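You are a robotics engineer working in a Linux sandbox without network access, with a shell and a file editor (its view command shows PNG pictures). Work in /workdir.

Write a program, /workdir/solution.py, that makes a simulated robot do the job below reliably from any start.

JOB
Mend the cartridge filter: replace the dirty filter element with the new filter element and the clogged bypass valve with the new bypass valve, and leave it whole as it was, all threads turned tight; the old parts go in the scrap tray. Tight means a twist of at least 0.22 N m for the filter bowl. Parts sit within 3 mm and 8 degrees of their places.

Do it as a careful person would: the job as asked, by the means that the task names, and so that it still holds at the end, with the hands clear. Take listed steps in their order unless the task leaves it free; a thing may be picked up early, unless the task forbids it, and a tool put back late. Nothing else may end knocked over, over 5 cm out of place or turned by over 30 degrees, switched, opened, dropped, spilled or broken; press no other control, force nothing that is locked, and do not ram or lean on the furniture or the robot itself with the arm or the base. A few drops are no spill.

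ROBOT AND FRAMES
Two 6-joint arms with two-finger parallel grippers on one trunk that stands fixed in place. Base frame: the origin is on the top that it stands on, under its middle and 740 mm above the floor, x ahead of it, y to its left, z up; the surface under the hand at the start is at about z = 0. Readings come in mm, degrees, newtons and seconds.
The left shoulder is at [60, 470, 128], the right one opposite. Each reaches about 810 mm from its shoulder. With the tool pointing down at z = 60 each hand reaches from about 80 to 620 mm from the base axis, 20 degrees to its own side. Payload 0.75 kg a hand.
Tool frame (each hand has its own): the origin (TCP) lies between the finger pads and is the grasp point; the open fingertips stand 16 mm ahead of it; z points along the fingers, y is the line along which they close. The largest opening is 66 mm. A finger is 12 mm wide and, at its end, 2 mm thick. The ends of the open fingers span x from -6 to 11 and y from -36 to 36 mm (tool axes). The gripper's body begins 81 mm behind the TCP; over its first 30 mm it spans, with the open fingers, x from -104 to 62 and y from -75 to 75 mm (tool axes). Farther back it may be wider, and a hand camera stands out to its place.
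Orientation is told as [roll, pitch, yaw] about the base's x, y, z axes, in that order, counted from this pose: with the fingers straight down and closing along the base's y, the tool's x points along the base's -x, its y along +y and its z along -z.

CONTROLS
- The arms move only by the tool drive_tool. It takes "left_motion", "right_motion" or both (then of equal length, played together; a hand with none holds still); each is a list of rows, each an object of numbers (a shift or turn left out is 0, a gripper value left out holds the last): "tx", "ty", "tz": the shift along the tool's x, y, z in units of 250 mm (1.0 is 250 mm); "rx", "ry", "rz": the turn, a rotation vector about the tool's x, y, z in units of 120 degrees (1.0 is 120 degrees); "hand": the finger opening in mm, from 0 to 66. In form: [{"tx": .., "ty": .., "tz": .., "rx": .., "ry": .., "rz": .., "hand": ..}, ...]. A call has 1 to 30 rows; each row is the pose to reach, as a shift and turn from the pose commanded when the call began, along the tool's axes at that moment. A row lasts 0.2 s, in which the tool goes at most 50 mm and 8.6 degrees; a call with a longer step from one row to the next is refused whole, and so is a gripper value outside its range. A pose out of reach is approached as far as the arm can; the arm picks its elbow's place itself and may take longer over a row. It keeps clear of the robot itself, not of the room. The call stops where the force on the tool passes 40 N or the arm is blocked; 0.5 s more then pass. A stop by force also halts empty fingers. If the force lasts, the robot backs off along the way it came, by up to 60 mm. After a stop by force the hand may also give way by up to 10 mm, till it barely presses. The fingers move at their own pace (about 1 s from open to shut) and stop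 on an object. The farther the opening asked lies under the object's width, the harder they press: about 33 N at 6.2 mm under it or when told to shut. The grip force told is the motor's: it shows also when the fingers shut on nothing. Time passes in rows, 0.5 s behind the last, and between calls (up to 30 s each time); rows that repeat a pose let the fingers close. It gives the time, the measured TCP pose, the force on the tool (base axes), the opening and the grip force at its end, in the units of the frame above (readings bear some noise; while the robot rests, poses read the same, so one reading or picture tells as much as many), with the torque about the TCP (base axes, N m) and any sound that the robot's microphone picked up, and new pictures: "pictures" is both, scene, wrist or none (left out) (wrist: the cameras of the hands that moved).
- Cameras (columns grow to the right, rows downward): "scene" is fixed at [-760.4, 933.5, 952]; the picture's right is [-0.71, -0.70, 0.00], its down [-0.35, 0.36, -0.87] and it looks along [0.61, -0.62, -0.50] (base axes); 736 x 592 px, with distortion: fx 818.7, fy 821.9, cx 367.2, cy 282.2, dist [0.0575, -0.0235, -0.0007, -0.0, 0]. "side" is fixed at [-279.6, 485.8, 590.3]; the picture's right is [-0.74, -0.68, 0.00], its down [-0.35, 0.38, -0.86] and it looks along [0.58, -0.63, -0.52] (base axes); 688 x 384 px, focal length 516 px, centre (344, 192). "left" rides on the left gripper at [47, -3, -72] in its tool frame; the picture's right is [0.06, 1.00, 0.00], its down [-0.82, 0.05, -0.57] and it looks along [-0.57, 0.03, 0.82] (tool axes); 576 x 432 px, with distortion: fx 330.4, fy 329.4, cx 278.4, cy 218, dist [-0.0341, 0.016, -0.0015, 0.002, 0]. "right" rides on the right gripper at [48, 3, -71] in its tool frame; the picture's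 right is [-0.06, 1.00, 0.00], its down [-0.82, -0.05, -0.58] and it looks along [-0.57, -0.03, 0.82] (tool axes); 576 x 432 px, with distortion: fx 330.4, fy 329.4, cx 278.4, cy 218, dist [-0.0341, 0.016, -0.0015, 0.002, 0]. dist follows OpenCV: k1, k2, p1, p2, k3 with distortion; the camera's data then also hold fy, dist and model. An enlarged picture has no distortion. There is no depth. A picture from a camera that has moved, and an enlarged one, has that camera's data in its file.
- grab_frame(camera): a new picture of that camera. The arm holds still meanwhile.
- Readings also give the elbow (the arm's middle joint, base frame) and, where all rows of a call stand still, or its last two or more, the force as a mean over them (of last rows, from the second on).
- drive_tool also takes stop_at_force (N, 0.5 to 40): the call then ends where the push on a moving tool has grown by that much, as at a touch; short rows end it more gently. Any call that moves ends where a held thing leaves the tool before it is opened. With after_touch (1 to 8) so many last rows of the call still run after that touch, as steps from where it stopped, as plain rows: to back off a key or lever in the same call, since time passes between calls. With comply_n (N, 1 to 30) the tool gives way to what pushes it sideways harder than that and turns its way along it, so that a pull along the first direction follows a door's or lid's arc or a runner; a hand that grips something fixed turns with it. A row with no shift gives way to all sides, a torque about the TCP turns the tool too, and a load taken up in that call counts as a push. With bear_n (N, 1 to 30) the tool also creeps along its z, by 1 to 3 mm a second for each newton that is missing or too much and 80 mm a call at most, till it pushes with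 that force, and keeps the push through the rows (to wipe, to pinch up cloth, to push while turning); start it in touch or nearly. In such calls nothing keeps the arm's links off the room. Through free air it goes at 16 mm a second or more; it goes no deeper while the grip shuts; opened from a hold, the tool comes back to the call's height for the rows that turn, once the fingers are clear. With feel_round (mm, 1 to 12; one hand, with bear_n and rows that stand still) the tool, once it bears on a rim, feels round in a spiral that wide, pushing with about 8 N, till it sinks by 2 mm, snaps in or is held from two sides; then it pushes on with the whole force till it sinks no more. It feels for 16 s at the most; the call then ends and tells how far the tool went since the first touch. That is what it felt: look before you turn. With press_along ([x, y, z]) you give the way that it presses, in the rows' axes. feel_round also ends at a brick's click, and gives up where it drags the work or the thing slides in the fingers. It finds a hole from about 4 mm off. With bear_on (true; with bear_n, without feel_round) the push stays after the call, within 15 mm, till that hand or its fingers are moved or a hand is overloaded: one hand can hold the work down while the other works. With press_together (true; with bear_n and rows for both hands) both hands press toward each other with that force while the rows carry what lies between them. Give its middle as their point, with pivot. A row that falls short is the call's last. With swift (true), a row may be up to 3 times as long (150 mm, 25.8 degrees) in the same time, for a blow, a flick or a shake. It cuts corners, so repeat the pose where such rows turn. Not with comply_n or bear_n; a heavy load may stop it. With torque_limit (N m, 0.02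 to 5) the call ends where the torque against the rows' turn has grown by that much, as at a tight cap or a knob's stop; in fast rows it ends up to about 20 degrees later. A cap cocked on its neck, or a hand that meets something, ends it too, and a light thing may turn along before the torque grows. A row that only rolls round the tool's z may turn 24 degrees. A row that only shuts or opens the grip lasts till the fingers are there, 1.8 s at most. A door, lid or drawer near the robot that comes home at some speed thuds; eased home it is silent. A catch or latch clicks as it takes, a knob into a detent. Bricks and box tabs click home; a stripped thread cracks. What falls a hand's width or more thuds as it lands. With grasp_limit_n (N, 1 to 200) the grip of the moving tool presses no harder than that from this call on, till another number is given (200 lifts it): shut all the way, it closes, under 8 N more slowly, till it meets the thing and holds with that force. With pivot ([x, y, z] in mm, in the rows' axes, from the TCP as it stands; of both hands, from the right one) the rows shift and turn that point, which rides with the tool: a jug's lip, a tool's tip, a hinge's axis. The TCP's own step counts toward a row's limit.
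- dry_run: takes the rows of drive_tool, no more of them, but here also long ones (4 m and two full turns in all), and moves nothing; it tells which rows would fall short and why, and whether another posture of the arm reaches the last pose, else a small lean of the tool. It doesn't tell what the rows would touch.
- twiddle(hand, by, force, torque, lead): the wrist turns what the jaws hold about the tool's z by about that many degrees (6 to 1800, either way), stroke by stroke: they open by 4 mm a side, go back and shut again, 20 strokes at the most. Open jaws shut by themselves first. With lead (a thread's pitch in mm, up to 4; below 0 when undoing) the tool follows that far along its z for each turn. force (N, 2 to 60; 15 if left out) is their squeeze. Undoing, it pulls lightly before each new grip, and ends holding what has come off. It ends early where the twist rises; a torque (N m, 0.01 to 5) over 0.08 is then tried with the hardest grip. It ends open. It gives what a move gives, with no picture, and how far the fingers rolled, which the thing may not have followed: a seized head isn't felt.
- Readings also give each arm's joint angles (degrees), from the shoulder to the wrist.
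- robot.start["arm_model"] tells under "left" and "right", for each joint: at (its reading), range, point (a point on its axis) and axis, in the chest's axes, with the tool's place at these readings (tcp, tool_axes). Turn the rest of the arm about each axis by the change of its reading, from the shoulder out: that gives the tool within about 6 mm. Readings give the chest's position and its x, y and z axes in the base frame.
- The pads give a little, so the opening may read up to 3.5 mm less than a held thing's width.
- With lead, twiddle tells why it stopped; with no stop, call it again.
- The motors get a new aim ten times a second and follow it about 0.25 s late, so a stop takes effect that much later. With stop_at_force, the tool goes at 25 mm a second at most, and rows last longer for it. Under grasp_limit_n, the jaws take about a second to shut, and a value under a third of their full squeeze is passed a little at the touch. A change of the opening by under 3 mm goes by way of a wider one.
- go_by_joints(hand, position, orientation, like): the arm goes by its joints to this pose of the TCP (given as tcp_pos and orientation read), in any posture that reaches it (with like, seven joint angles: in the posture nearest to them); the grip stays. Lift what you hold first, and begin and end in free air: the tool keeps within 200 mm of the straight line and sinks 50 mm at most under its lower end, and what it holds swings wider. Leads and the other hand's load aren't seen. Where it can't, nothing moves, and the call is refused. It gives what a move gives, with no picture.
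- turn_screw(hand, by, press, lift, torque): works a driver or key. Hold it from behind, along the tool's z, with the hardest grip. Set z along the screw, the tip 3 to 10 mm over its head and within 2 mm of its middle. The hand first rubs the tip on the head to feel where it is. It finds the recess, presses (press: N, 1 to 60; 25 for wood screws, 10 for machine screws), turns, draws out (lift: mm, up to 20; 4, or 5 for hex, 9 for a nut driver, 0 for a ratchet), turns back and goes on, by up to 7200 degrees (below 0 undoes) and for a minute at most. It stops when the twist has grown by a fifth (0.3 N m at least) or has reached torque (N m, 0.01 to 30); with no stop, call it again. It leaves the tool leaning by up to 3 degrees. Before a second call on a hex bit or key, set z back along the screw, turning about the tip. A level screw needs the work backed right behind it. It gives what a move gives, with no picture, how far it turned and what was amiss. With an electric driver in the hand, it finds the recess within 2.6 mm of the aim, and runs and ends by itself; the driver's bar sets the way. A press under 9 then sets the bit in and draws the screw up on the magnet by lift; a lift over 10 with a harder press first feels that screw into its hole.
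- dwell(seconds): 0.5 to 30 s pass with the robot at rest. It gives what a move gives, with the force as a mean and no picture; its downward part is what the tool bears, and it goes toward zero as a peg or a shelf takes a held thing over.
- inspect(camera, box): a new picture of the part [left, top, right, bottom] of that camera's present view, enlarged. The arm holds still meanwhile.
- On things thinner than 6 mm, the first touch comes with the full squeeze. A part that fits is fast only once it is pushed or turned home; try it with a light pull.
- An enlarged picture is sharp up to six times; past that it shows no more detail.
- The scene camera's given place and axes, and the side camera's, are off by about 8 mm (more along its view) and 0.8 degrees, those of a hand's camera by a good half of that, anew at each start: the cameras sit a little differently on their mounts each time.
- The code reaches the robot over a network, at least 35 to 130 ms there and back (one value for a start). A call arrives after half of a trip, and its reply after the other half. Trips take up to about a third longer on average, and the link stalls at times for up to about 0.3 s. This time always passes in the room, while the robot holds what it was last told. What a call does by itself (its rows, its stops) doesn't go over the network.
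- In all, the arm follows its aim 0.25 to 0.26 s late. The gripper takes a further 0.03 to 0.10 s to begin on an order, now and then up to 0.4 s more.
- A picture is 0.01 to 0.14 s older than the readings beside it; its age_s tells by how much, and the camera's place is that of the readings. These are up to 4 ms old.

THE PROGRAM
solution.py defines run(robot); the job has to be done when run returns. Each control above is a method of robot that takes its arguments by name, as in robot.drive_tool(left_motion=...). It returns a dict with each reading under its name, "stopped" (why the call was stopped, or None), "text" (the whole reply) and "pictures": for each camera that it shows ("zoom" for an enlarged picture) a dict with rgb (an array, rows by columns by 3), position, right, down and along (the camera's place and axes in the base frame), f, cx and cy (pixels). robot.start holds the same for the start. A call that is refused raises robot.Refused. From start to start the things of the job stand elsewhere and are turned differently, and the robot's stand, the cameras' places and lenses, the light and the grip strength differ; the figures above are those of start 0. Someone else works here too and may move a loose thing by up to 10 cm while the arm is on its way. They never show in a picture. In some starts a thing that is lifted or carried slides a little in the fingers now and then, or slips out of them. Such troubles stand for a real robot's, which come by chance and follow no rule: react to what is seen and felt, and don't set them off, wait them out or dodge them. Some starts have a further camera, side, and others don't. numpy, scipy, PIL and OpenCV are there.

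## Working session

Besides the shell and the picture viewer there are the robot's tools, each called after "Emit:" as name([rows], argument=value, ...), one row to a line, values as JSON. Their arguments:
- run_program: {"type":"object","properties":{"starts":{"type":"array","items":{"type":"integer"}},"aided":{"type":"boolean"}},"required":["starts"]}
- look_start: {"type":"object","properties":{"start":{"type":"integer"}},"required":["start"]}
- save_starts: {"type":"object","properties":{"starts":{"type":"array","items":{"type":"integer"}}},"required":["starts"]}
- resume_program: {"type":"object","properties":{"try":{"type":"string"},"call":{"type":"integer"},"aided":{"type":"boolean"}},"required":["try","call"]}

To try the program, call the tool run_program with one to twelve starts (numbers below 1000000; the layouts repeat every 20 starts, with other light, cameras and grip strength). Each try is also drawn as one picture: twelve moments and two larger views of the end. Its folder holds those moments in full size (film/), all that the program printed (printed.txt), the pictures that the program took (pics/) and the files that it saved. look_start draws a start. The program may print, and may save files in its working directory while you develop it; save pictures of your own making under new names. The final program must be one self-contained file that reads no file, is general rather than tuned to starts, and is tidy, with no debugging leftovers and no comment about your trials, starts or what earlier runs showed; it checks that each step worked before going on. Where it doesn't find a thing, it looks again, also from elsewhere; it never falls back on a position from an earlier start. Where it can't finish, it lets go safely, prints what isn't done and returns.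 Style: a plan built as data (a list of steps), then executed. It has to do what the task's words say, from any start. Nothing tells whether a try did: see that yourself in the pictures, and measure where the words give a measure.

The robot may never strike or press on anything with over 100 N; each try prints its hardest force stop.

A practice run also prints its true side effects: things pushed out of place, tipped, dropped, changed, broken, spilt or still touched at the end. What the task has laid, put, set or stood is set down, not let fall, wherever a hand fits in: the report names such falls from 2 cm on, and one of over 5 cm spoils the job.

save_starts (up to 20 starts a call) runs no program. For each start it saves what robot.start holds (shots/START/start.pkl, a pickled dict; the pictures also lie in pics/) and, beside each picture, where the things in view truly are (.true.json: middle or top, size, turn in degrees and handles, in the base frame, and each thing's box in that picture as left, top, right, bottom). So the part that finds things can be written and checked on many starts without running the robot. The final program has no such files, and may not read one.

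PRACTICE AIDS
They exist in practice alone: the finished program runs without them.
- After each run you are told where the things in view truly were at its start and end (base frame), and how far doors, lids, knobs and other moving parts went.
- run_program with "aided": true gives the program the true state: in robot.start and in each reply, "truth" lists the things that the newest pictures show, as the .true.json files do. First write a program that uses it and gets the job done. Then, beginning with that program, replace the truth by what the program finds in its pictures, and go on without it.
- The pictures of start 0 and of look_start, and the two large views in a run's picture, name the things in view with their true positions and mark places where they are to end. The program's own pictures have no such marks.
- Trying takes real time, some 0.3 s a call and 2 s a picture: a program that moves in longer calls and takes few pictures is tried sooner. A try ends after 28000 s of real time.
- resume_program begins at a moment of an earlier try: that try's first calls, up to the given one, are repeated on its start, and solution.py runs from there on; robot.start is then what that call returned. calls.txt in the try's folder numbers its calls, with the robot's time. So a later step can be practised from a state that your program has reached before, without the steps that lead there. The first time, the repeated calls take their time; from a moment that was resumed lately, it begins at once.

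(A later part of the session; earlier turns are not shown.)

View /workdir/runs/052_start82004/film.png

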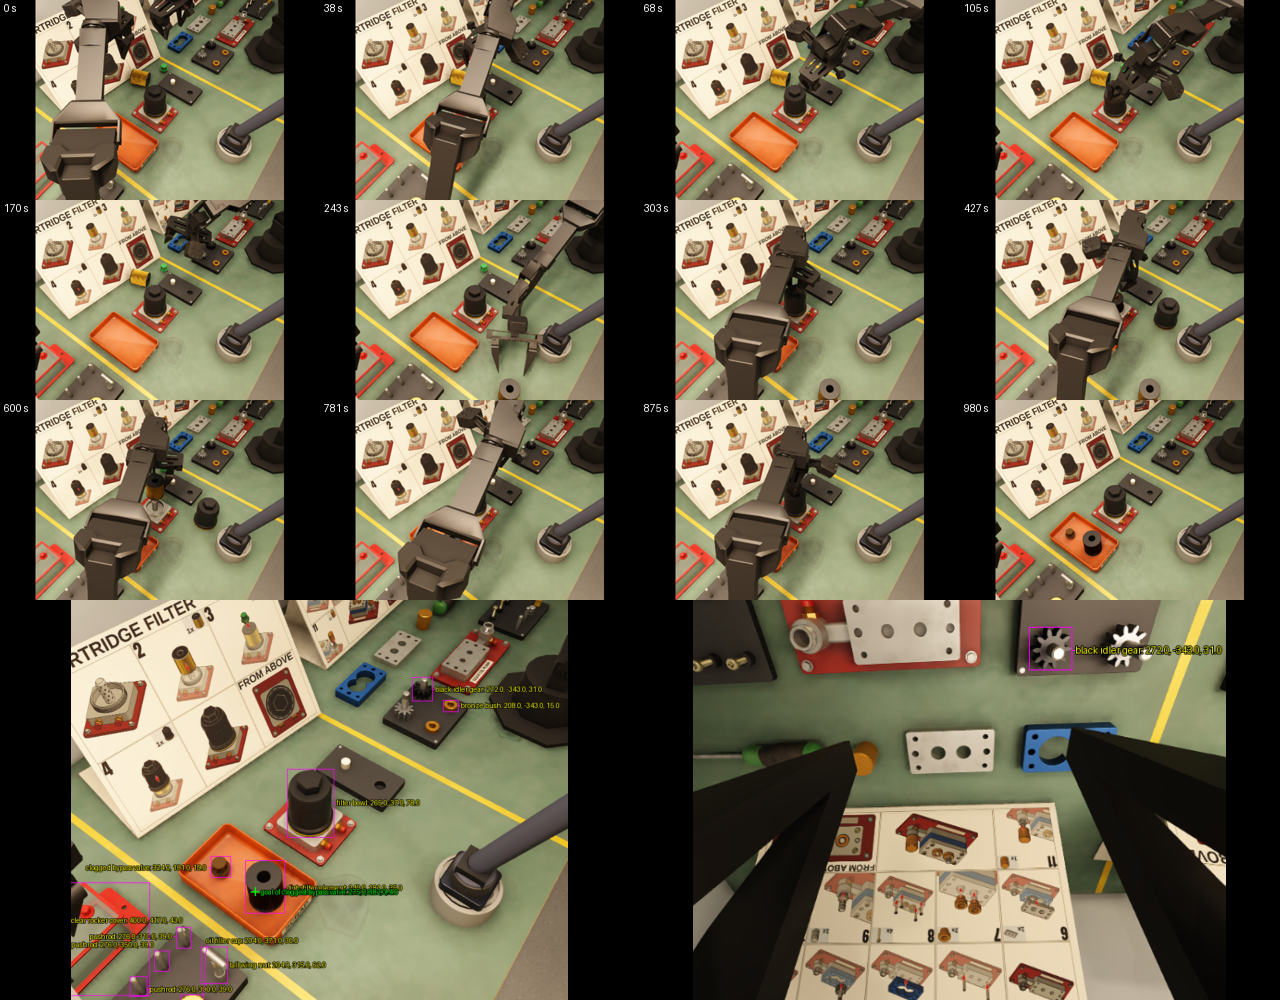

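Emit:
run_program(starts=[82010,82011,82012,82013,82014,82015,82016,82017,82018,82019])

```text
start 82010: the program ran to its end; ended at 1148 s after 526 calls; force stops 0; side effects: none; picture: runs/053_start82010/film.png
truly, at the start (base frame, mm): new filter element middle [269.0, -216.0, 31.0], turned -11.0 degrees; new bypass valve middle [174.0, -108.0, 15.0], turned -49.0 degrees; filter bowl middle [315.0, -12.0, 78.0], turned -90.0 degrees; scrap tray top [325.0, 133.0, 4.0], turned -90.0 degrees; scrap tray middle [325.0, 133.0, 15.0], turned -90.0 degrees; long-shafted drive gear middle [322.0, -321.0, 39.0], turned -90.0 degrees; tall wing nut middle [254.0, 266.0, 62.0], turned -90.0 degrees; bronze bush middle [258.0, -321.0, 15.0], turned -90.0 degrees; pushrod middle [326.0, 261.0, 39.0], turned -90.0 degrees; black idler gear middle [322.0, -393.0, 31.0], turned -90.0 degrees; cartridge filter leaflet middle [589.0, -76.0, 133.0], turned -88.0 degrees; pushrod middle [326.0, 301.0, 39.0], turned -90.0 degrees; bronze bush middle [258.0, -393.0, 15.0], turned -90.0 degrees; gear housing middle [440.0, -352.0, 9.0], turned -90.0 degrees; oil filler cap middle [254.0, 321.0, 30.0], turned -90.0 degrees; pushrod middle [326.0, 341.0, 39.0], turned -90.0 degrees
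truly, at the end (base frame, mm): new filter element middle [315.0, -12.0, 57.0], turned 6.0 degrees; new bypass valve middle [316.0, -12.0, 92.0], turned -69.0 degrees; filter bowl middle [315.0, -12.0, 78.0], turned -28.0 degrees; dirty filter element middle [290.0, 134.0, 35.0], turned -88.0 degrees; clogged bypass valve middle [375.0, 141.0, 19.0], turned 19.0 degrees; scrap tray top [325.0, 133.0, 4.0], turned -90.0 degrees; tall wing nut middle [254.0, 376.0, 62.0], turned -90.0 degrees; black idler gear middle [322.0, -393.0, 31.0], turned -90.0 degrees; bronze bush middle [258.0, -393.0, 15.0], turned -90.0 degrees; tall wing nut middle [254.0, 266.0, 62.0], turned -90.0 degrees; long-shafted drive gear middle [322.0, -321.0, 39.0], turned -90.0 degrees; bronze bush middle [258.0, -321.0, 15.0], turned -90.0 degrees; pushrod middle [326.0, 261.0, 39.0], turned -90.0 degrees; pump cover middle [440.0, -497.0, 6.0], turned -90.0 degrees; gear housing middle [440.0, -352.0, 9.0], turned -90.0 degrees; knurled relief cap middle [440.0, -607.0, 19.0], turned -90.0 degrees

start 82011: the program ran to its end; ended at 1113 s after 496 calls; force stops 0; side effects: none; picture: runs/053_start82011/film.png
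truly, at the start (base frame, mm): new filter element middle [402.0, -122.0, 34.0], turned -98.0 degrees; new bypass valve middle [306.0, -125.0, 15.0], turned 138.0 degrees; filter bowl middle [315.0, -62.0, 78.0], turned -90.0 degrees; scrap tray top [325.0, 83.0, 4.0], turned -90.0 degrees; tall wing nut middle [254.0, 216.0, 62.0], turned -90.0 degrees; scrap tray middle [325.0, 83.0, 15.0], turned -90.0 degrees; pushrod middle [326.0, 211.0, 39.0], turned -90.0 degrees; pushrod middle [326.0, 251.0, 39.0], turned -90.0 degrees; long-shafted drive gear middle [322.0, -371.0, 39.0], turned -90.0 degrees; oil filler cap middle [254.0, 271.0, 30.0], turned -90.0 degrees; bronze bush middle [258.0, -371.0, 15.0], turned -90.0 degrees; pushrod middle [326.0, 291.0, 39.0], turned -90.0 degrees; tall wing nut middle [254.0, 326.0, 62.0], turned -90.0 degrees; cartridge filter leaflet middle [604.0, -44.0, 133.0], turned -94.0 degrees; black idler gear middle [322.0, -443.0, 31.0], turned -90.0 degrees; pushrod middle [326.0, 331.0, 39.0], turned -90.0 degrees
truly, at the end (base frame, mm): new filter element middle [315.0, -62.0, 57.0], turned -47.0 degrees; new bypass valve middle [315.0, -62.0, 92.0], turned -176.0 degrees; filter bowl middle [315.0, -62.0, 78.0], turned 104.0 degrees; dirty filter element middle [364.0, 82.0, 35.0], turned -100.0 degrees; clogged bypass valve middle [278.0, 93.0, 19.0], turned -72.0 degrees; scrap tray top [325.0, 83.0, 4.0], turned -90.0 degrees; tall wing nut middle [254.0, 326.0, 62.0], turned -90.0 degrees; black idler gear middle [322.0, -443.0, 31.0], turned -90.0 degrees; bronze bush middle [258.0, -443.0, 15.0], turned -90.0 degrees; pushrod middle [326.0, 331.0, 39.0], turned -90.0 degrees; long-shafted drive gear middle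 [322.0, -371.0, 39.0], turned -90.0 degrees; bronze bush middle [258.0, -371.0, 15.0], turned -90.0 degrees; pushrod middle [326.0, 291.0, 39.0], turned -90.0 degrees; blue breather middle [403.0, 495.0, 16.0], turned -90.0 degrees; oil filler cap middle [254.0, 271.0, 30.0], turned -90.0 degrees; tall wing nut middle [254.0, 216.0, 62.0], turned -90.0 degrees

start 82012: the program ran to its end; ended at 1001 s after 443 calls; force stops 0; side effects: none; picture: runs/053_start82012/film.png
truly, at the start (base frame, mm): new filter element middle [204.0, -133.0, 31.0], turned -1.0 degrees; new bypass valve middle [450.0, -123.0, 15.0], turned 64.0 degrees; filter bowl middle [315.0, 38.0, 78.0], turned -90.0 degrees; scrap tray top [325.0, 182.0, 4.0], turned -90.0 degrees; scrap tray middle [325.0, 182.0, 15.0], turned -90.0 degrees; long-shafted drive gear middle [322.0, -271.0, 39.0], turned -90.0 degrees; tall wing nut middle [254.0, 315.0, 62.0], turned -90.0 degrees; bronze bush middle [258.0, -271.0, 15.0], turned -90.0 degrees; pushrod middle [326.0, 310.0, 39.0], turned -90.0 degrees; black idler gear middle [322.0, -343.0, 31.0], turned -90.0 degrees; pushrod middle [326.0, 350.0, 39.0], turned -90.0 degrees; gear housing middle [440.0, -302.0, 9.0], turned -90.0 degrees; bronze bush middle [258.0, -343.0, 15.0], turned -90.0 degrees; cartridge filter leaflet middle [596.0, 22.0, 133.0], turned -91.0 degrees; oil filler cap middle [254.0, 371.0, 30.0], turned -90.0 degrees; pushrod middle [326.0, 390.0, 39.0], turned -90.0 degrees
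truly, at the end (base frame, mm): new filter element middle [315.0, 38.0, 57.0], turned 28.0 degrees; new bypass valve middle [315.0, 38.0, 92.0], turned 118.0 degrees; filter bowl middle [315.0, 37.0, 78.0], turned 150.0 degrees; dirty filter element middle [366.0, 181.0, 35.0], turned -35.0 degrees; clogged bypass valve middle [278.0, 192.0, 19.0], turned -128.0 degrees; scrap tray top [325.0, 182.0, 4.0], turned -90.0 degrees; tall wing nut middle [254.0, 425.0, 62.0], turned -90.0 degrees; tall wing nut middle [254.0, 315.0, 62.0], turned -90.0 degrees; pushrod middle [326.0, 430.0, 39.0], turned -90.0 degrees; pushrod middle [326.0, 390.0, 39.0], turned -90.0 degrees; oil filler cap middle [254.0, 371.0, 30.0], turned -90.0 degrees; pushrod middle [326.0, 350.0, 39.0], turned -90.0 degrees; black idler gear middle [322.0, -343.0, 31.0], turned -90.0 degrees; pushrod middle [326.0, 310.0, 39.0], turned -90.0 degrees; bronze bush middle [258.0, -343.0, 15.0], turned -90.0 degrees; clear rocker cover middle [450.0, 417.0, 43.0], turned -90.0 degrees

start 82013: the program ran to its end; ended at 892 s after 412 calls; force stops 0; side effects: none; picture: runs/053_start82013/film.png
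truly, at the start (base frame, mm): new filter element middle [240.0, -71.0, 47.0], turned -100.0 degrees; new bypass valve middle [202.0, -155.0, 15.0], turned -119.0 degrees; filter bowl middle [265.0, 38.0, 78.0], turned -90.0 degrees; scrap tray top [275.0, 182.0, 4.0], turned -90.0 degrees; scrap tray middle [275.0, 182.0, 15.0], turned -90.0 degrees; tall wing nut middle [204.0, 315.0, 62.0], turned -90.0 degrees; pushrod middle [276.0, 310.0, 39.0], turned -90.0 degrees; long-shafted drive gear middle [272.0, -271.0, 39.0], turned -90.0 degrees; pushrod middle [276.0, 350.0, 39.0], turned -90.0 degrees; bronze bush middle [208.0, -271.0, 15.0], turned -90.0 degrees; gear housing middle [390.0, -302.0, 9.0], turned -90.0 degrees; pushrod middle [276.0, 390.0, 39.0], turned -90.0 degrees; cartridge filter leaflet middle [577.0, 5.0, 133.0], turned -90.0 degrees; black idler gear middle [272.0, -343.0, 31.0], turned -90.0 degrees; oil filler cap middle [204.0, 371.0, 30.0], turned -90.0 degrees; tall wing nut middle [204.0, 425.0, 62.0], turned -90.0 degrees
truly, at the end (base frame, mm): new filter element middle [265.0, 38.0, 57.0], turned -111.0 degrees; new bypass valve middle [265.0, 38.0, 92.0], turned -146.0 degrees; filter bowl middle [265.0, 38.0, 78.0], turned 63.0 degrees; dirty filter element middle [239.0, 179.0, 35.0], turned -68.0 degrees; clogged bypass valve middle [324.0, 190.0, 19.0], turned -63.0 degrees; scrap tray top [275.0, 182.0, 4.0], turned -90.0 degrees; tall wing nut middle [204.0, 425.0, 62.0], turned -90.0 degrees; pushrod middle [276.0, 430.0, 39.0], turned -90.0 degrees; pushrod middle [276.0, 390.0, 39.0], turned -90.0 degrees; tall wing nut middle [204.0, 315.0, 62.0], turned -90.0 degrees; pushrod middle [276.0, 350.0, 39.0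], turned -90.0 degrees; oil filler cap middle [204.0, 371.0, 30.0], turned -90.0 degrees; pushrod middle [276.0, 310.0, 39.0], turned -90.0 degrees; black idler gear middle [272.0, -343.0, 31.0], turned -90.0 degrees; clear rocker cover middle [400.0, 417.0, 43.0], turned -90.0 degrees; bronze bush middle [208.0, -343.0, 15.0], turned -90.0 degrees

start 82014: the program ran to its end; ended at 1096 s after 474 calls; force stops 0; side effects: none; picture: runs/053_start82014/film.png
truly, at the start (base frame, mm): new filter element middle [421.0, -40.0, 31.0], turned -155.0 degrees; new bypass valve middle [157.0, -119.0, 15.0], turned 73.0 degrees; filter bowl middle [315.0, 38.0, 78.0], turned -90.0 degrees; scrap tray top [325.0, 182.0, 4.0], turned -90.0 degrees; tall wing nut middle [254.0, 315.0, 62.0], turned -90.0 degrees; pushrod middle [326.0, 310.0, 39.0], turned -90.0 degrees; scrap tray middle [325.0, 182.0, 15.0], turned -90.0 degrees; long-shafted drive gear middle [322.0, -271.0, 39.0], turned -90.0 degrees; pushrod middle [326.0, 350.0, 39.0], turned -90.0 degrees; bronze bush middle [258.0, -271.0, 15.0], turned -90.0 degrees; oil filler cap middle [254.0, 371.0, 30.0], turned -90.0 degrees; pushrod middle [326.0, 390.0, 39.0], turned -90.0 degrees; black idler gear middle [322.0, -343.0, 31.0], turned -90.0 degrees; tall wing nut middle [254.0, 425.0, 62.0], turned -90.0 degrees; bronze bush middle [258.0, -343.0, 15.0], turned -90.0 degrees; gear housing middle [440.0, -302.0, 9.0], turned -90.0 degrees
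truly, at the end (base frame, mm): new filter element middle [315.0, 38.0, 57.0], turned 163.0 degrees; new bypass valve middle [316.0, 38.0, 92.0], turned 44.0 degrees; filter bowl middle [315.0, 38.0, 78.0], turned -11.0 degrees; dirty filter element middle [289.0, 184.0, 35.0], turned -38.0 degrees; clogged bypass valve middle [374.0, 193.0, 19.0], turned -114.0 degrees; scrap tray top [326.0, 183.0, 4.0], turned -90.0 degrees; tall wing nut middle [254.0, 425.0, 62.0], turned -90.0 degrees; tall wing nut middle [254.0, 315.0, 62.0], turned -90.0 degrees; pushrod middle [326.0, 430.0, 39.0], turned -90.0 degrees; pushrod middle [326.0, 390.0, 39.0], turned -90.0 degrees; oil filler cap middle [254.0, 371.0, 30.0], turned -90.0 degrees; pushrod middle [326.0, 350.0, 39.0], turned -90.0 degrees; black idler gear middle [322.0, -343.0, 31.0], turned -90.0 degrees; pushrod middle [326.0, 310.0, 39.0], turned -90.0 degrees; bronze bush middle [258.0, -343.0, 15.0], turned -90.0 degrees; clear rocker cover middle [450.0, 417.0, 43.0], turned -90.0 degrees

start 82015: the program ran to its end; ended at 1031 s after 451 calls; force stops 0; side effects: none; picture: runs/053_start82015/film.png
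truly, at the start (base frame, mm): new filter element middle [347.0, -197.0, 26.0], turned -179.0 degrees; new bypass valve middle [435.0, -12.0, 15.0], turned -121.0 degrees; filter bowl middle [315.0, 38.0, 78.0], turned -90.0 degrees; scrap tray top [325.0, 183.0, 4.0], turned -90.0 degrees; tall wing nut middle [254.0, 316.0, 62.0], turned -90.0 degrees; pushrod middle [326.0, 311.0, 39.0], turned -90.0 degrees; scrap tray middle [325.0, 183.0, 15.0], turned -90.0 degrees; pushrod middle [326.0, 351.0, 39.0], turned -90.0 degrees; oil filler cap middle [254.0, 371.0, 30.0], turned -90.0 degrees; pushrod middle [326.0, 391.0, 39.0], turned -90.0 degrees; tall wing nut middle [254.0, 426.0, 62.0], turned -90.0 degrees; long-shafted drive gear middle [322.0, -271.0, 39.0], turned -90.0 degrees; bronze bush middle [258.0, -271.0, 15.0], turned -90.0 degrees; pushrod middle [326.0, 431.0, 39.0], turned -90.0 degrees; clear rocker cover middle [450.0, 418.0, 43.0], turned -90.0 degrees; black idler gear middle [322.0, -343.0, 31.0], turned -90.0 degrees
truly, at the end (base frame, mm): new filter element middle [315.0, 38.0, 57.0], turned 166.0 degrees; new bypass valve middle [315.0, 38.0, 92.0], turned -73.0 degrees; filter bowl middle [315.0, 38.0, 78.0], turned 48.0 degrees; dirty filter element middle [368.0, 184.0, 35.0], turned -58.0 degrees; clogged bypass valve middle [289.0, 180.0, 19.0], turned -124.0 degrees; scrap tray top [325.0, 183.0, 4.0], turned -90.0 degrees; tall wing nut middle [254.0, 426.0, 62.0], turned -90.0 degrees; tall wing nut middle [254.0, 316.0, 62.0], turned -90.0 degrees; pushrod middle [326.0, 431.0, 39.0], turned -90.0 degrees; pushrod middle [326.0, 391.0, 39.0], turned -90.0 degrees; oil filler cap middle [254.0, 371.0, 30.0], turned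 -90.0 degrees; pushrod middle [326.0, 351.0, 39.0], turned -90.0 degrees; black idler gear middle [322.0, -343.0, 31.0], turned -90.0 degrees; bronze bush middle [258.0, -343.0, 15.0], turned -90.0 degrees; pushrod middle [326.0, 311.0, 39.0], turned -90.0 degrees; clear rocker cover middle [450.0, 418.0, 43.0], turned -90.0 degrees

start 82016: the program ran to its end; ended at 913 s after 436 calls; force stops 0; side effects: none; picture: runs/053_start82016/film.png
truly, at the start (base frame, mm): new filter element middle [383.0, -235.0, 31.0], turned 36.0 degrees; new bypass valve middle [408.0, -85.0, 15.0], turned 60.0 degrees; filter bowl middle [315.0, -12.0, 78.0], turned -90.0 degrees; scrap tray top [325.0, 133.0, 4.0], turned -90.0 degrees; tall wing nut middle [254.0, 266.0, 62.0], turned -90.0 degrees; scrap tray middle [325.0, 133.0, 15.0], turned -90.0 degrees; long-shafted drive gear middle [322.0, -321.0, 39.0], turned -90.0 degrees; pushrod middle [326.0, 261.0, 39.0], turned -90.0 degrees; bronze bush middle [258.0, -321.0, 15.0], turned -90.0 degrees; pushrod middle [326.0, 301.0, 39.0], turned -90.0 degrees; black idler gear middle [322.0, -393.0, 31.0], turned -90.0 degrees; oil filler cap middle [254.0, 321.0, 30.0], turned -90.0 degrees; bronze bush middle [258.0, -393.0, 15.0], turned -90.0 degrees; pushrod middle [326.0, 341.0, 39.0], turned -90.0 degrees; cartridge filter leaflet middle [567.0, 21.0, 133.0], turned -90.0 degrees; gear housing middle [440.0, -352.0, 9.0], turned -90.0 degrees
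truly, at the end (base frame, mm): new filter element middle [315.0, -12.0, 57.0], turned 12.0 degrees; new bypass valve middle [314.0, -12.0, 92.0], turned -39.0 degrees; filter bowl middle [315.0, -12.0, 78.0], turned -51.0 degrees; dirty filter element middle [364.0, 132.0, 35.0], turned -137.0 degrees; clogged bypass valve middle [280.0, 143.0, 19.0], turned -132.0 degrees; scrap tray top [325.0, 133.0, 4.0], turned -90.0 degrees; tall wing nut middle [254.0, 376.0, 62.0], turned -90.0 degrees; black idler gear middle [322.0, -393.0, 31.0], turned -90.0 degrees; bronze bush middle [258.0, -393.0, 15.0], turned -90.0 degrees; tall wing nut middle [254.0, 266.0, 62.0], turned -90.0 degrees; oil filler cap middle [254.0, 321.0, 30.0], turned -90.0 degrees; long-shafted drive gear middle [322.0, -321.0, 39.0], turned -90.0 degrees; bronze bush middle [258.0, -321.0, 15.0], turned -90.0 degrees; pushrod middle [326.0, 261.0, 39.0], turned -90.0 degrees; blue breather middle [403.0, 545.0, 16.0], turned -90.0 degrees; clear rocker cover middle [450.0, 368.0, 43.0], turned -90.0 degrees

start 82017: the program ran to its end; ended at 946 s after 427 calls; force stops 0; side effects: none; picture: runs/053_start82017/film.png
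truly, at the start (base frame, mm): new filter element middle [271.0, -243.0, 31.0], turned 13.0 degrees; new bypass valve middle [152.0, -112.0, 15.0], turned -50.0 degrees; filter bowl middle [315.0, -12.0, 78.0], turned -90.0 degrees; scrap tray top [325.0, 132.0, 4.0], turned -90.0 degrees; long-shafted drive gear middle [322.0, -321.0, 39.0], turned -90.0 degrees; bronze bush middle [258.0, -321.0, 15.0], turned -90.0 degrees; scrap tray middle [325.0, 132.0, 15.0], turned -90.0 degrees; black idler gear middle [322.0, -393.0, 31.0], turned -90.0 degrees; tall wing nut middle [254.0, 265.0, 62.0], turned -90.0 degrees; bronze bush middle [258.0, -393.0, 15.0], turned -90.0 degrees; gear housing middle [440.0, -352.0, 9.0], turned -90.0 degrees; pushrod middle [326.0, 260.0, 39.0], turned -90.0 degrees; pushrod middle [326.0, 300.0, 39.0], turned -90.0 degrees; oil filler cap middle [254.0, 321.0, 30.0], turned -90.0 degrees; pump cover middle [440.0, -498.0, 6.0], turned -90.0 degrees; pushrod middle [326.0, 340.0, 39.0], turned -90.0 degrees
truly, at the end (base frame, mm): new filter element middle [315.0, -13.0, 57.0], turned 135.0 degrees; new bypass valve middle [314.0, -13.0, 92.0], turned -97.0 degrees; filter bowl middle [315.0, -12.0, 78.0], turned 24.0 degrees; dirty filter element middle [290.0, 133.0, 35.0], turned -108.0 degrees; scrap tray top [325.0, 132.0, 4.0], turned -90.0 degrees; tall wing nut middle [254.0, 375.0, 62.0], turned -90.0 degrees; pushrod middle [326.0, 380.0, 39.0], turned -90.0 degrees; black idler gear middle [322.0, -393.0, 31.0], turned -90.0 degrees; bronze bush middle [258.0, -393.0, 15.0], turned -90.0 degrees; pushrod middle [326.0, 340.0, 39.0], turned -90.0 degrees; tall wing nut middle [254.0, 265.0, 62.0], turned -90.0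 degrees; oil filler cap middle [254.0, 321.0, 30.0], turned -90.0 degrees; long-shafted drive gear middle [322.0, -321.0, 39.0], turned -90.0 degrees; pushrod middle [326.0, 300.0, 39.0], turned -90.0 degrees; bronze bush middle [258.0, -321.0, 15.0], turned -90.0 degrees; pushrod middle [326.0, 260.0, 39.0], turned -90.0 degrees

start 82018: the program ran to its end; ended at 924 s after 419 calls; force stops 0; side effects: none; picture: runs/053_start82018/film.png
truly, at the start (base frame, mm): new filter element middle [211.0, -63.0, 31.0], turned -84.0 degrees; new bypass valve middle [403.0, -11.0, 15.0], turned -85.0 degrees; filter bowl middle [315.0, -62.0, 78.0], turned -90.0 degrees; scrap tray top [325.0, 82.0, 4.0], turned -90.0 degrees; tall wing nut middle [254.0, 215.0, 62.0], turned -90.0 degrees; scrap tray middle [325.0, 82.0, 15.0], turned -90.0 degrees; pushrod middle [326.0, 210.0, 39.0], turned -90.0 degrees; pushrod middle [326.0, 250.0, 39.0], turned -90.0 degrees; oil filler cap middle [254.0, 271.0, 30.0], turned -90.0 degrees; pushrod middle [326.0, 290.0, 39.0], turned -90.0 degrees; tall wing nut middle [254.0, 325.0, 62.0], turned -90.0 degrees; pushrod middle [326.0, 330.0, 39.0], turned -90.0 degrees; long-shafted drive gear middle [322.0, -371.0, 39.0], turned -90.0 degrees; cartridge filter leaflet middle [596.0, -20.0, 133.0], turned -90.0 degrees; bronze bush middle [258.0, -371.0, 15.0], turned -90.0 degrees; clear rocker cover middle [450.0, 317.0, 43.0], turned -90.0 degrees
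truly, at the end (base frame, mm): new filter element middle [315.0, -62.0, 57.0], turned -29.0 degrees; new bypass valve middle [314.0, -62.0, 92.0], turned -94.0 degrees; filter bowl middle [315.0, -63.0, 78.0], turned 45.0 degrees; dirty filter element middle [370.0, 84.0, 35.0], turned -74.0 degrees; clogged bypass valve middle [274.0, 98.0, 19.0], turned -83.0 degrees; scrap tray top [325.0, 83.0, 4.0], turned -90.0 degrees; tall wing nut middle [254.0, 325.0, 62.0], turned -90.0 degrees; black idler gear middle [322.0, -443.0, 31.0], turned -90.0 degrees; bronze bush middle [258.0, -443.0, 15.0], turned -90.0 degrees; long-shafted drive gear middle [322.0, -371.0, 39.0], turned -90.0 degrees; bronze bush middle [258.0, -371.0, 15.0], turned -90.0 degrees; pushrod middle [326.0, 330.0, 39.0], turned -90.0 degrees; pushrod middle [326.0, 290.0, 39.0], turned -90.0 degrees; oil filler cap middle [254.0, 271.0, 30.0], turned -90.0 degrees; blue breather middle [403.0, 494.0, 16.0], turned -90.0 degrees; tall wing nut middle [254.0, 215.0, 62.0], turned -90.0 degrees

start 82019: the program ran to its end; ended at 901 s after 421 calls; force stops 0; side effects: none; picture: runs/053_start82019/film.png
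truly, at the start (base frame, mm): new filter element middle [236.0, -174.0, 31.0], turned 102.0 degrees; new bypass valve middle [365.0, -187.0, 15.0], turned 35.0 degrees; filter bowl middle [315.0, 38.0, 78.0], turned -90.0 degrees; scrap tray top [325.0, 183.0, 4.0], turned -90.0 degrees; long-shafted drive gear middle [322.0, -271.0, 39.0], turned -90.0 degrees; bronze bush middle [258.0, -271.0, 15.0], turned -90.0 degrees; scrap tray middle [325.0, 183.0, 15.0], turned -90.0 degrees; black idler gear middle [322.0, -343.0, 31.0], turned -90.0 degrees; bronze bush middle [258.0, -343.0, 15.0], turned -90.0 degrees; tall wing nut middle [254.0, 316.0, 62.0], turned -90.0 degrees; gear housing middle [440.0, -302.0, 9.0], turned -90.0 degrees; pushrod middle [326.0, 311.0, 39.0], turned -90.0 degrees; cartridge filter leaflet middle [567.0, 31.0, 133.0], turned -82.0 degrees; pushrod middle [326.0, 351.0, 39.0], turned -90.0 degrees; oil filler cap middle [254.0, 371.0, 30.0], turned -90.0 degrees; pushrod middle [326.0, 391.0, 39.0], turned -90.0 degrees
truly, at the end (base frame, mm): new filter element middle [315.0, 38.0, 57.0], turned -105.0 degrees; new bypass valve middle [315.0, 38.0, 92.0], turned 162.0 degrees; filter bowl middle [315.0, 38.0, 78.0], turned 41.0 degrees; dirty filter element middle [288.0, 178.0, 35.0], turned -116.0 degrees; clogged bypass valve middle [373.0, 193.0, 19.0], turned -43.0 degrees; scrap tray top [325.0, 183.0, 4.0], turned -90.0 degrees; tall wing nut middle [254.0, 426.0, 62.0], turned -90.0 degrees; pushrod middle [326.0, 431.0, 39.0], turned -90.0 degrees; tall wing nut middle [254.0, 316.0, 62.0], turned -90.0 degrees; pushrod middle [326.0, 391.0, 39.0], turned -90.0 degrees; oil filler cap middle [254.0, 371.0,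 30.0], turned -90.0 degrees; pushrod middle [326.0, 351.0, 39.0], turned -90.0 degrees; black idler gear middle [322.0, -343.0, 31.0], turned -90.0 degrees; bronze bush middle [258.0, -343.0, 15.0], turned -90.0 degrees; clear rocker cover middle [450.0, 418.0, 43.0], turned -90.0 degrees; long-shafted drive gear middle [322.0, -271.0, 39.0], turned -90.0 degrees
```

```bash
cd /workdir; for d in runs/053_*; do echo "$d: [$(cat $d/printed.txt | head -3)]"; done; ls runs/053_start82017 runs/053_start82017/film; ls runs/053_start82017/pics | tail -24; for s in 82010 82011 82014; do ls runs/053_start$s/pics/*.png | wc -l; done
```

```text
runs/053_start82010: []
runs/053_start82011: []
runs/053_start82012: []
runs/053_start82013: []
runs/053_start82014: []
runs/053_start82015: []
runs/053_start82016: []
runs/053_start82017: []
runs/053_start82018: []
runs/053_start82019: []
runs/053_start82017:
calls.txt
film
film.png
pics
printed.txt
solution.py

runs/053_start82017/film:
00_0s.png
01_29s.png
02_79s.png
03_102s.png
04_134s.png
05_227s.png
06_284s.png
07_393s.png
08_495s.png
09_617s.png
10_850s.png
11_946s.png
377_right.json
377_right.png
379_right.json
379_right.png
451_right.json
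451_right.png
453_right.json
453_right.png
455_right.json
455_right.png
457_right.json
457_right.png
462_left.json
462_left.png
464_left.json
464_left.png
466_left.json
466_left.png
469_left.json
469_left.png
471_left.json
471_left.png
474_left.json
474_left.png
107
102
107
```

View /workdir/runs/053_start82017/film.png

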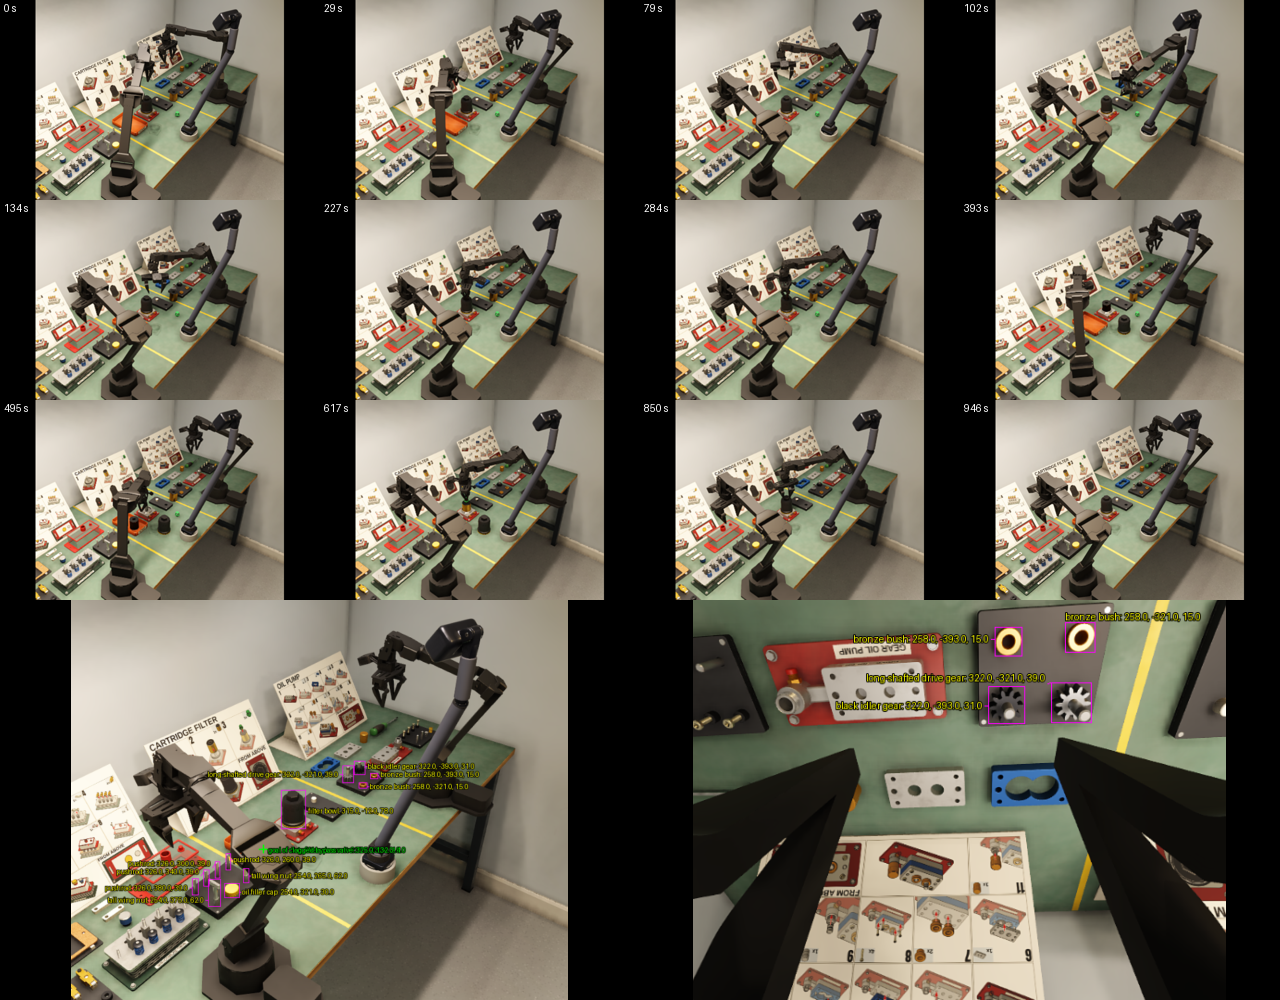

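View /workdir/runs/053_start82010/film.png

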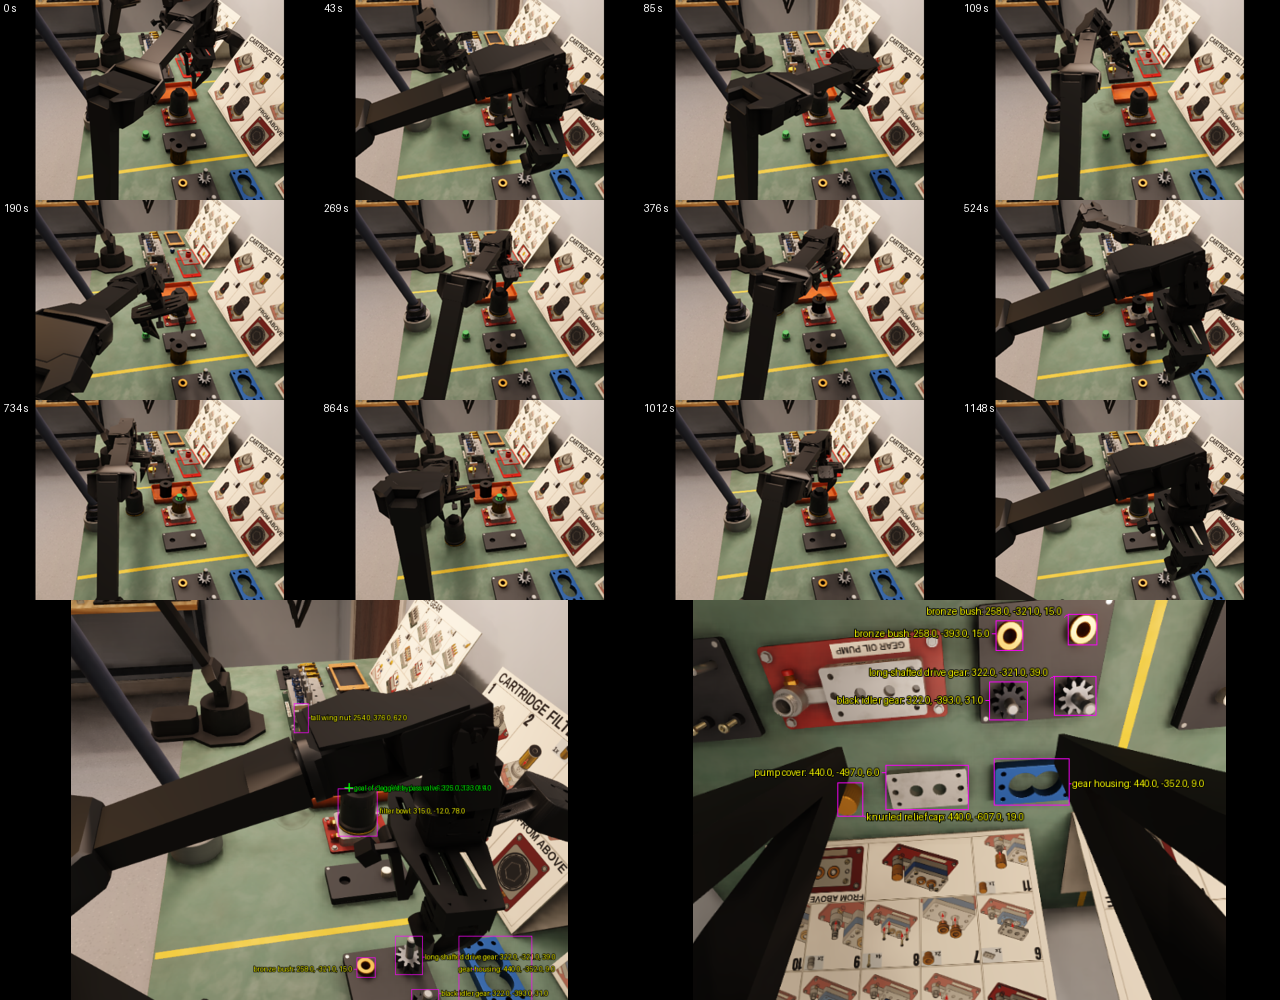

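```bash
cd /workdir && cat > exp/sheet.py <<'E'
import sys,glob,cv2,numpy as np,os
d,out=sys.argv[1],sys.argv[2]
a,b=(int(x) for x in sys.argv[3].split('-')) if len(sys.argv)>3 else (0,9999)
fs=[f for f in sorted(glob.glob(d+'/pics/*.png')) if a<=int(os.path.basename(f).split('_')[0])<=b and ('left' in f or 'right' in f)]
n=len(fs); cols=int(np.ceil(np.sqrt(n*1.1))); w=min(576,1900//cols); h=w*3//4
rows=(n+cols-1)//cols
S=np.zeros((rows*h,cols*w,3),np.uint8)
for i,f in enumerate(fs):
    im=cv2.resize(cv2.imread(f),(w,h),interpolation=cv2.INTER_AREA)
    cv2.putText(im,os.path.basename(f)[:5],(2,14),0,0.5,(0,255,255),1)
    S[i//cols*h:(i//cols+1)*h,i%cols*w:(i%cols+1)*w]=im
cv2.imwrite(out,S)
E
python3 exp/sheet.py runs/053_start82017 /tmp/s17.png 460-480; python3 exp/sheet.py runs/053_start82010 /tmp/s10.png 330-520; python3 exp/sheet.py runs/053_start82011 /tmp/s11.png; python3 exp/sheet.py runs/053_start82014 /tmp/s14.png
```

```text
(no output)
```

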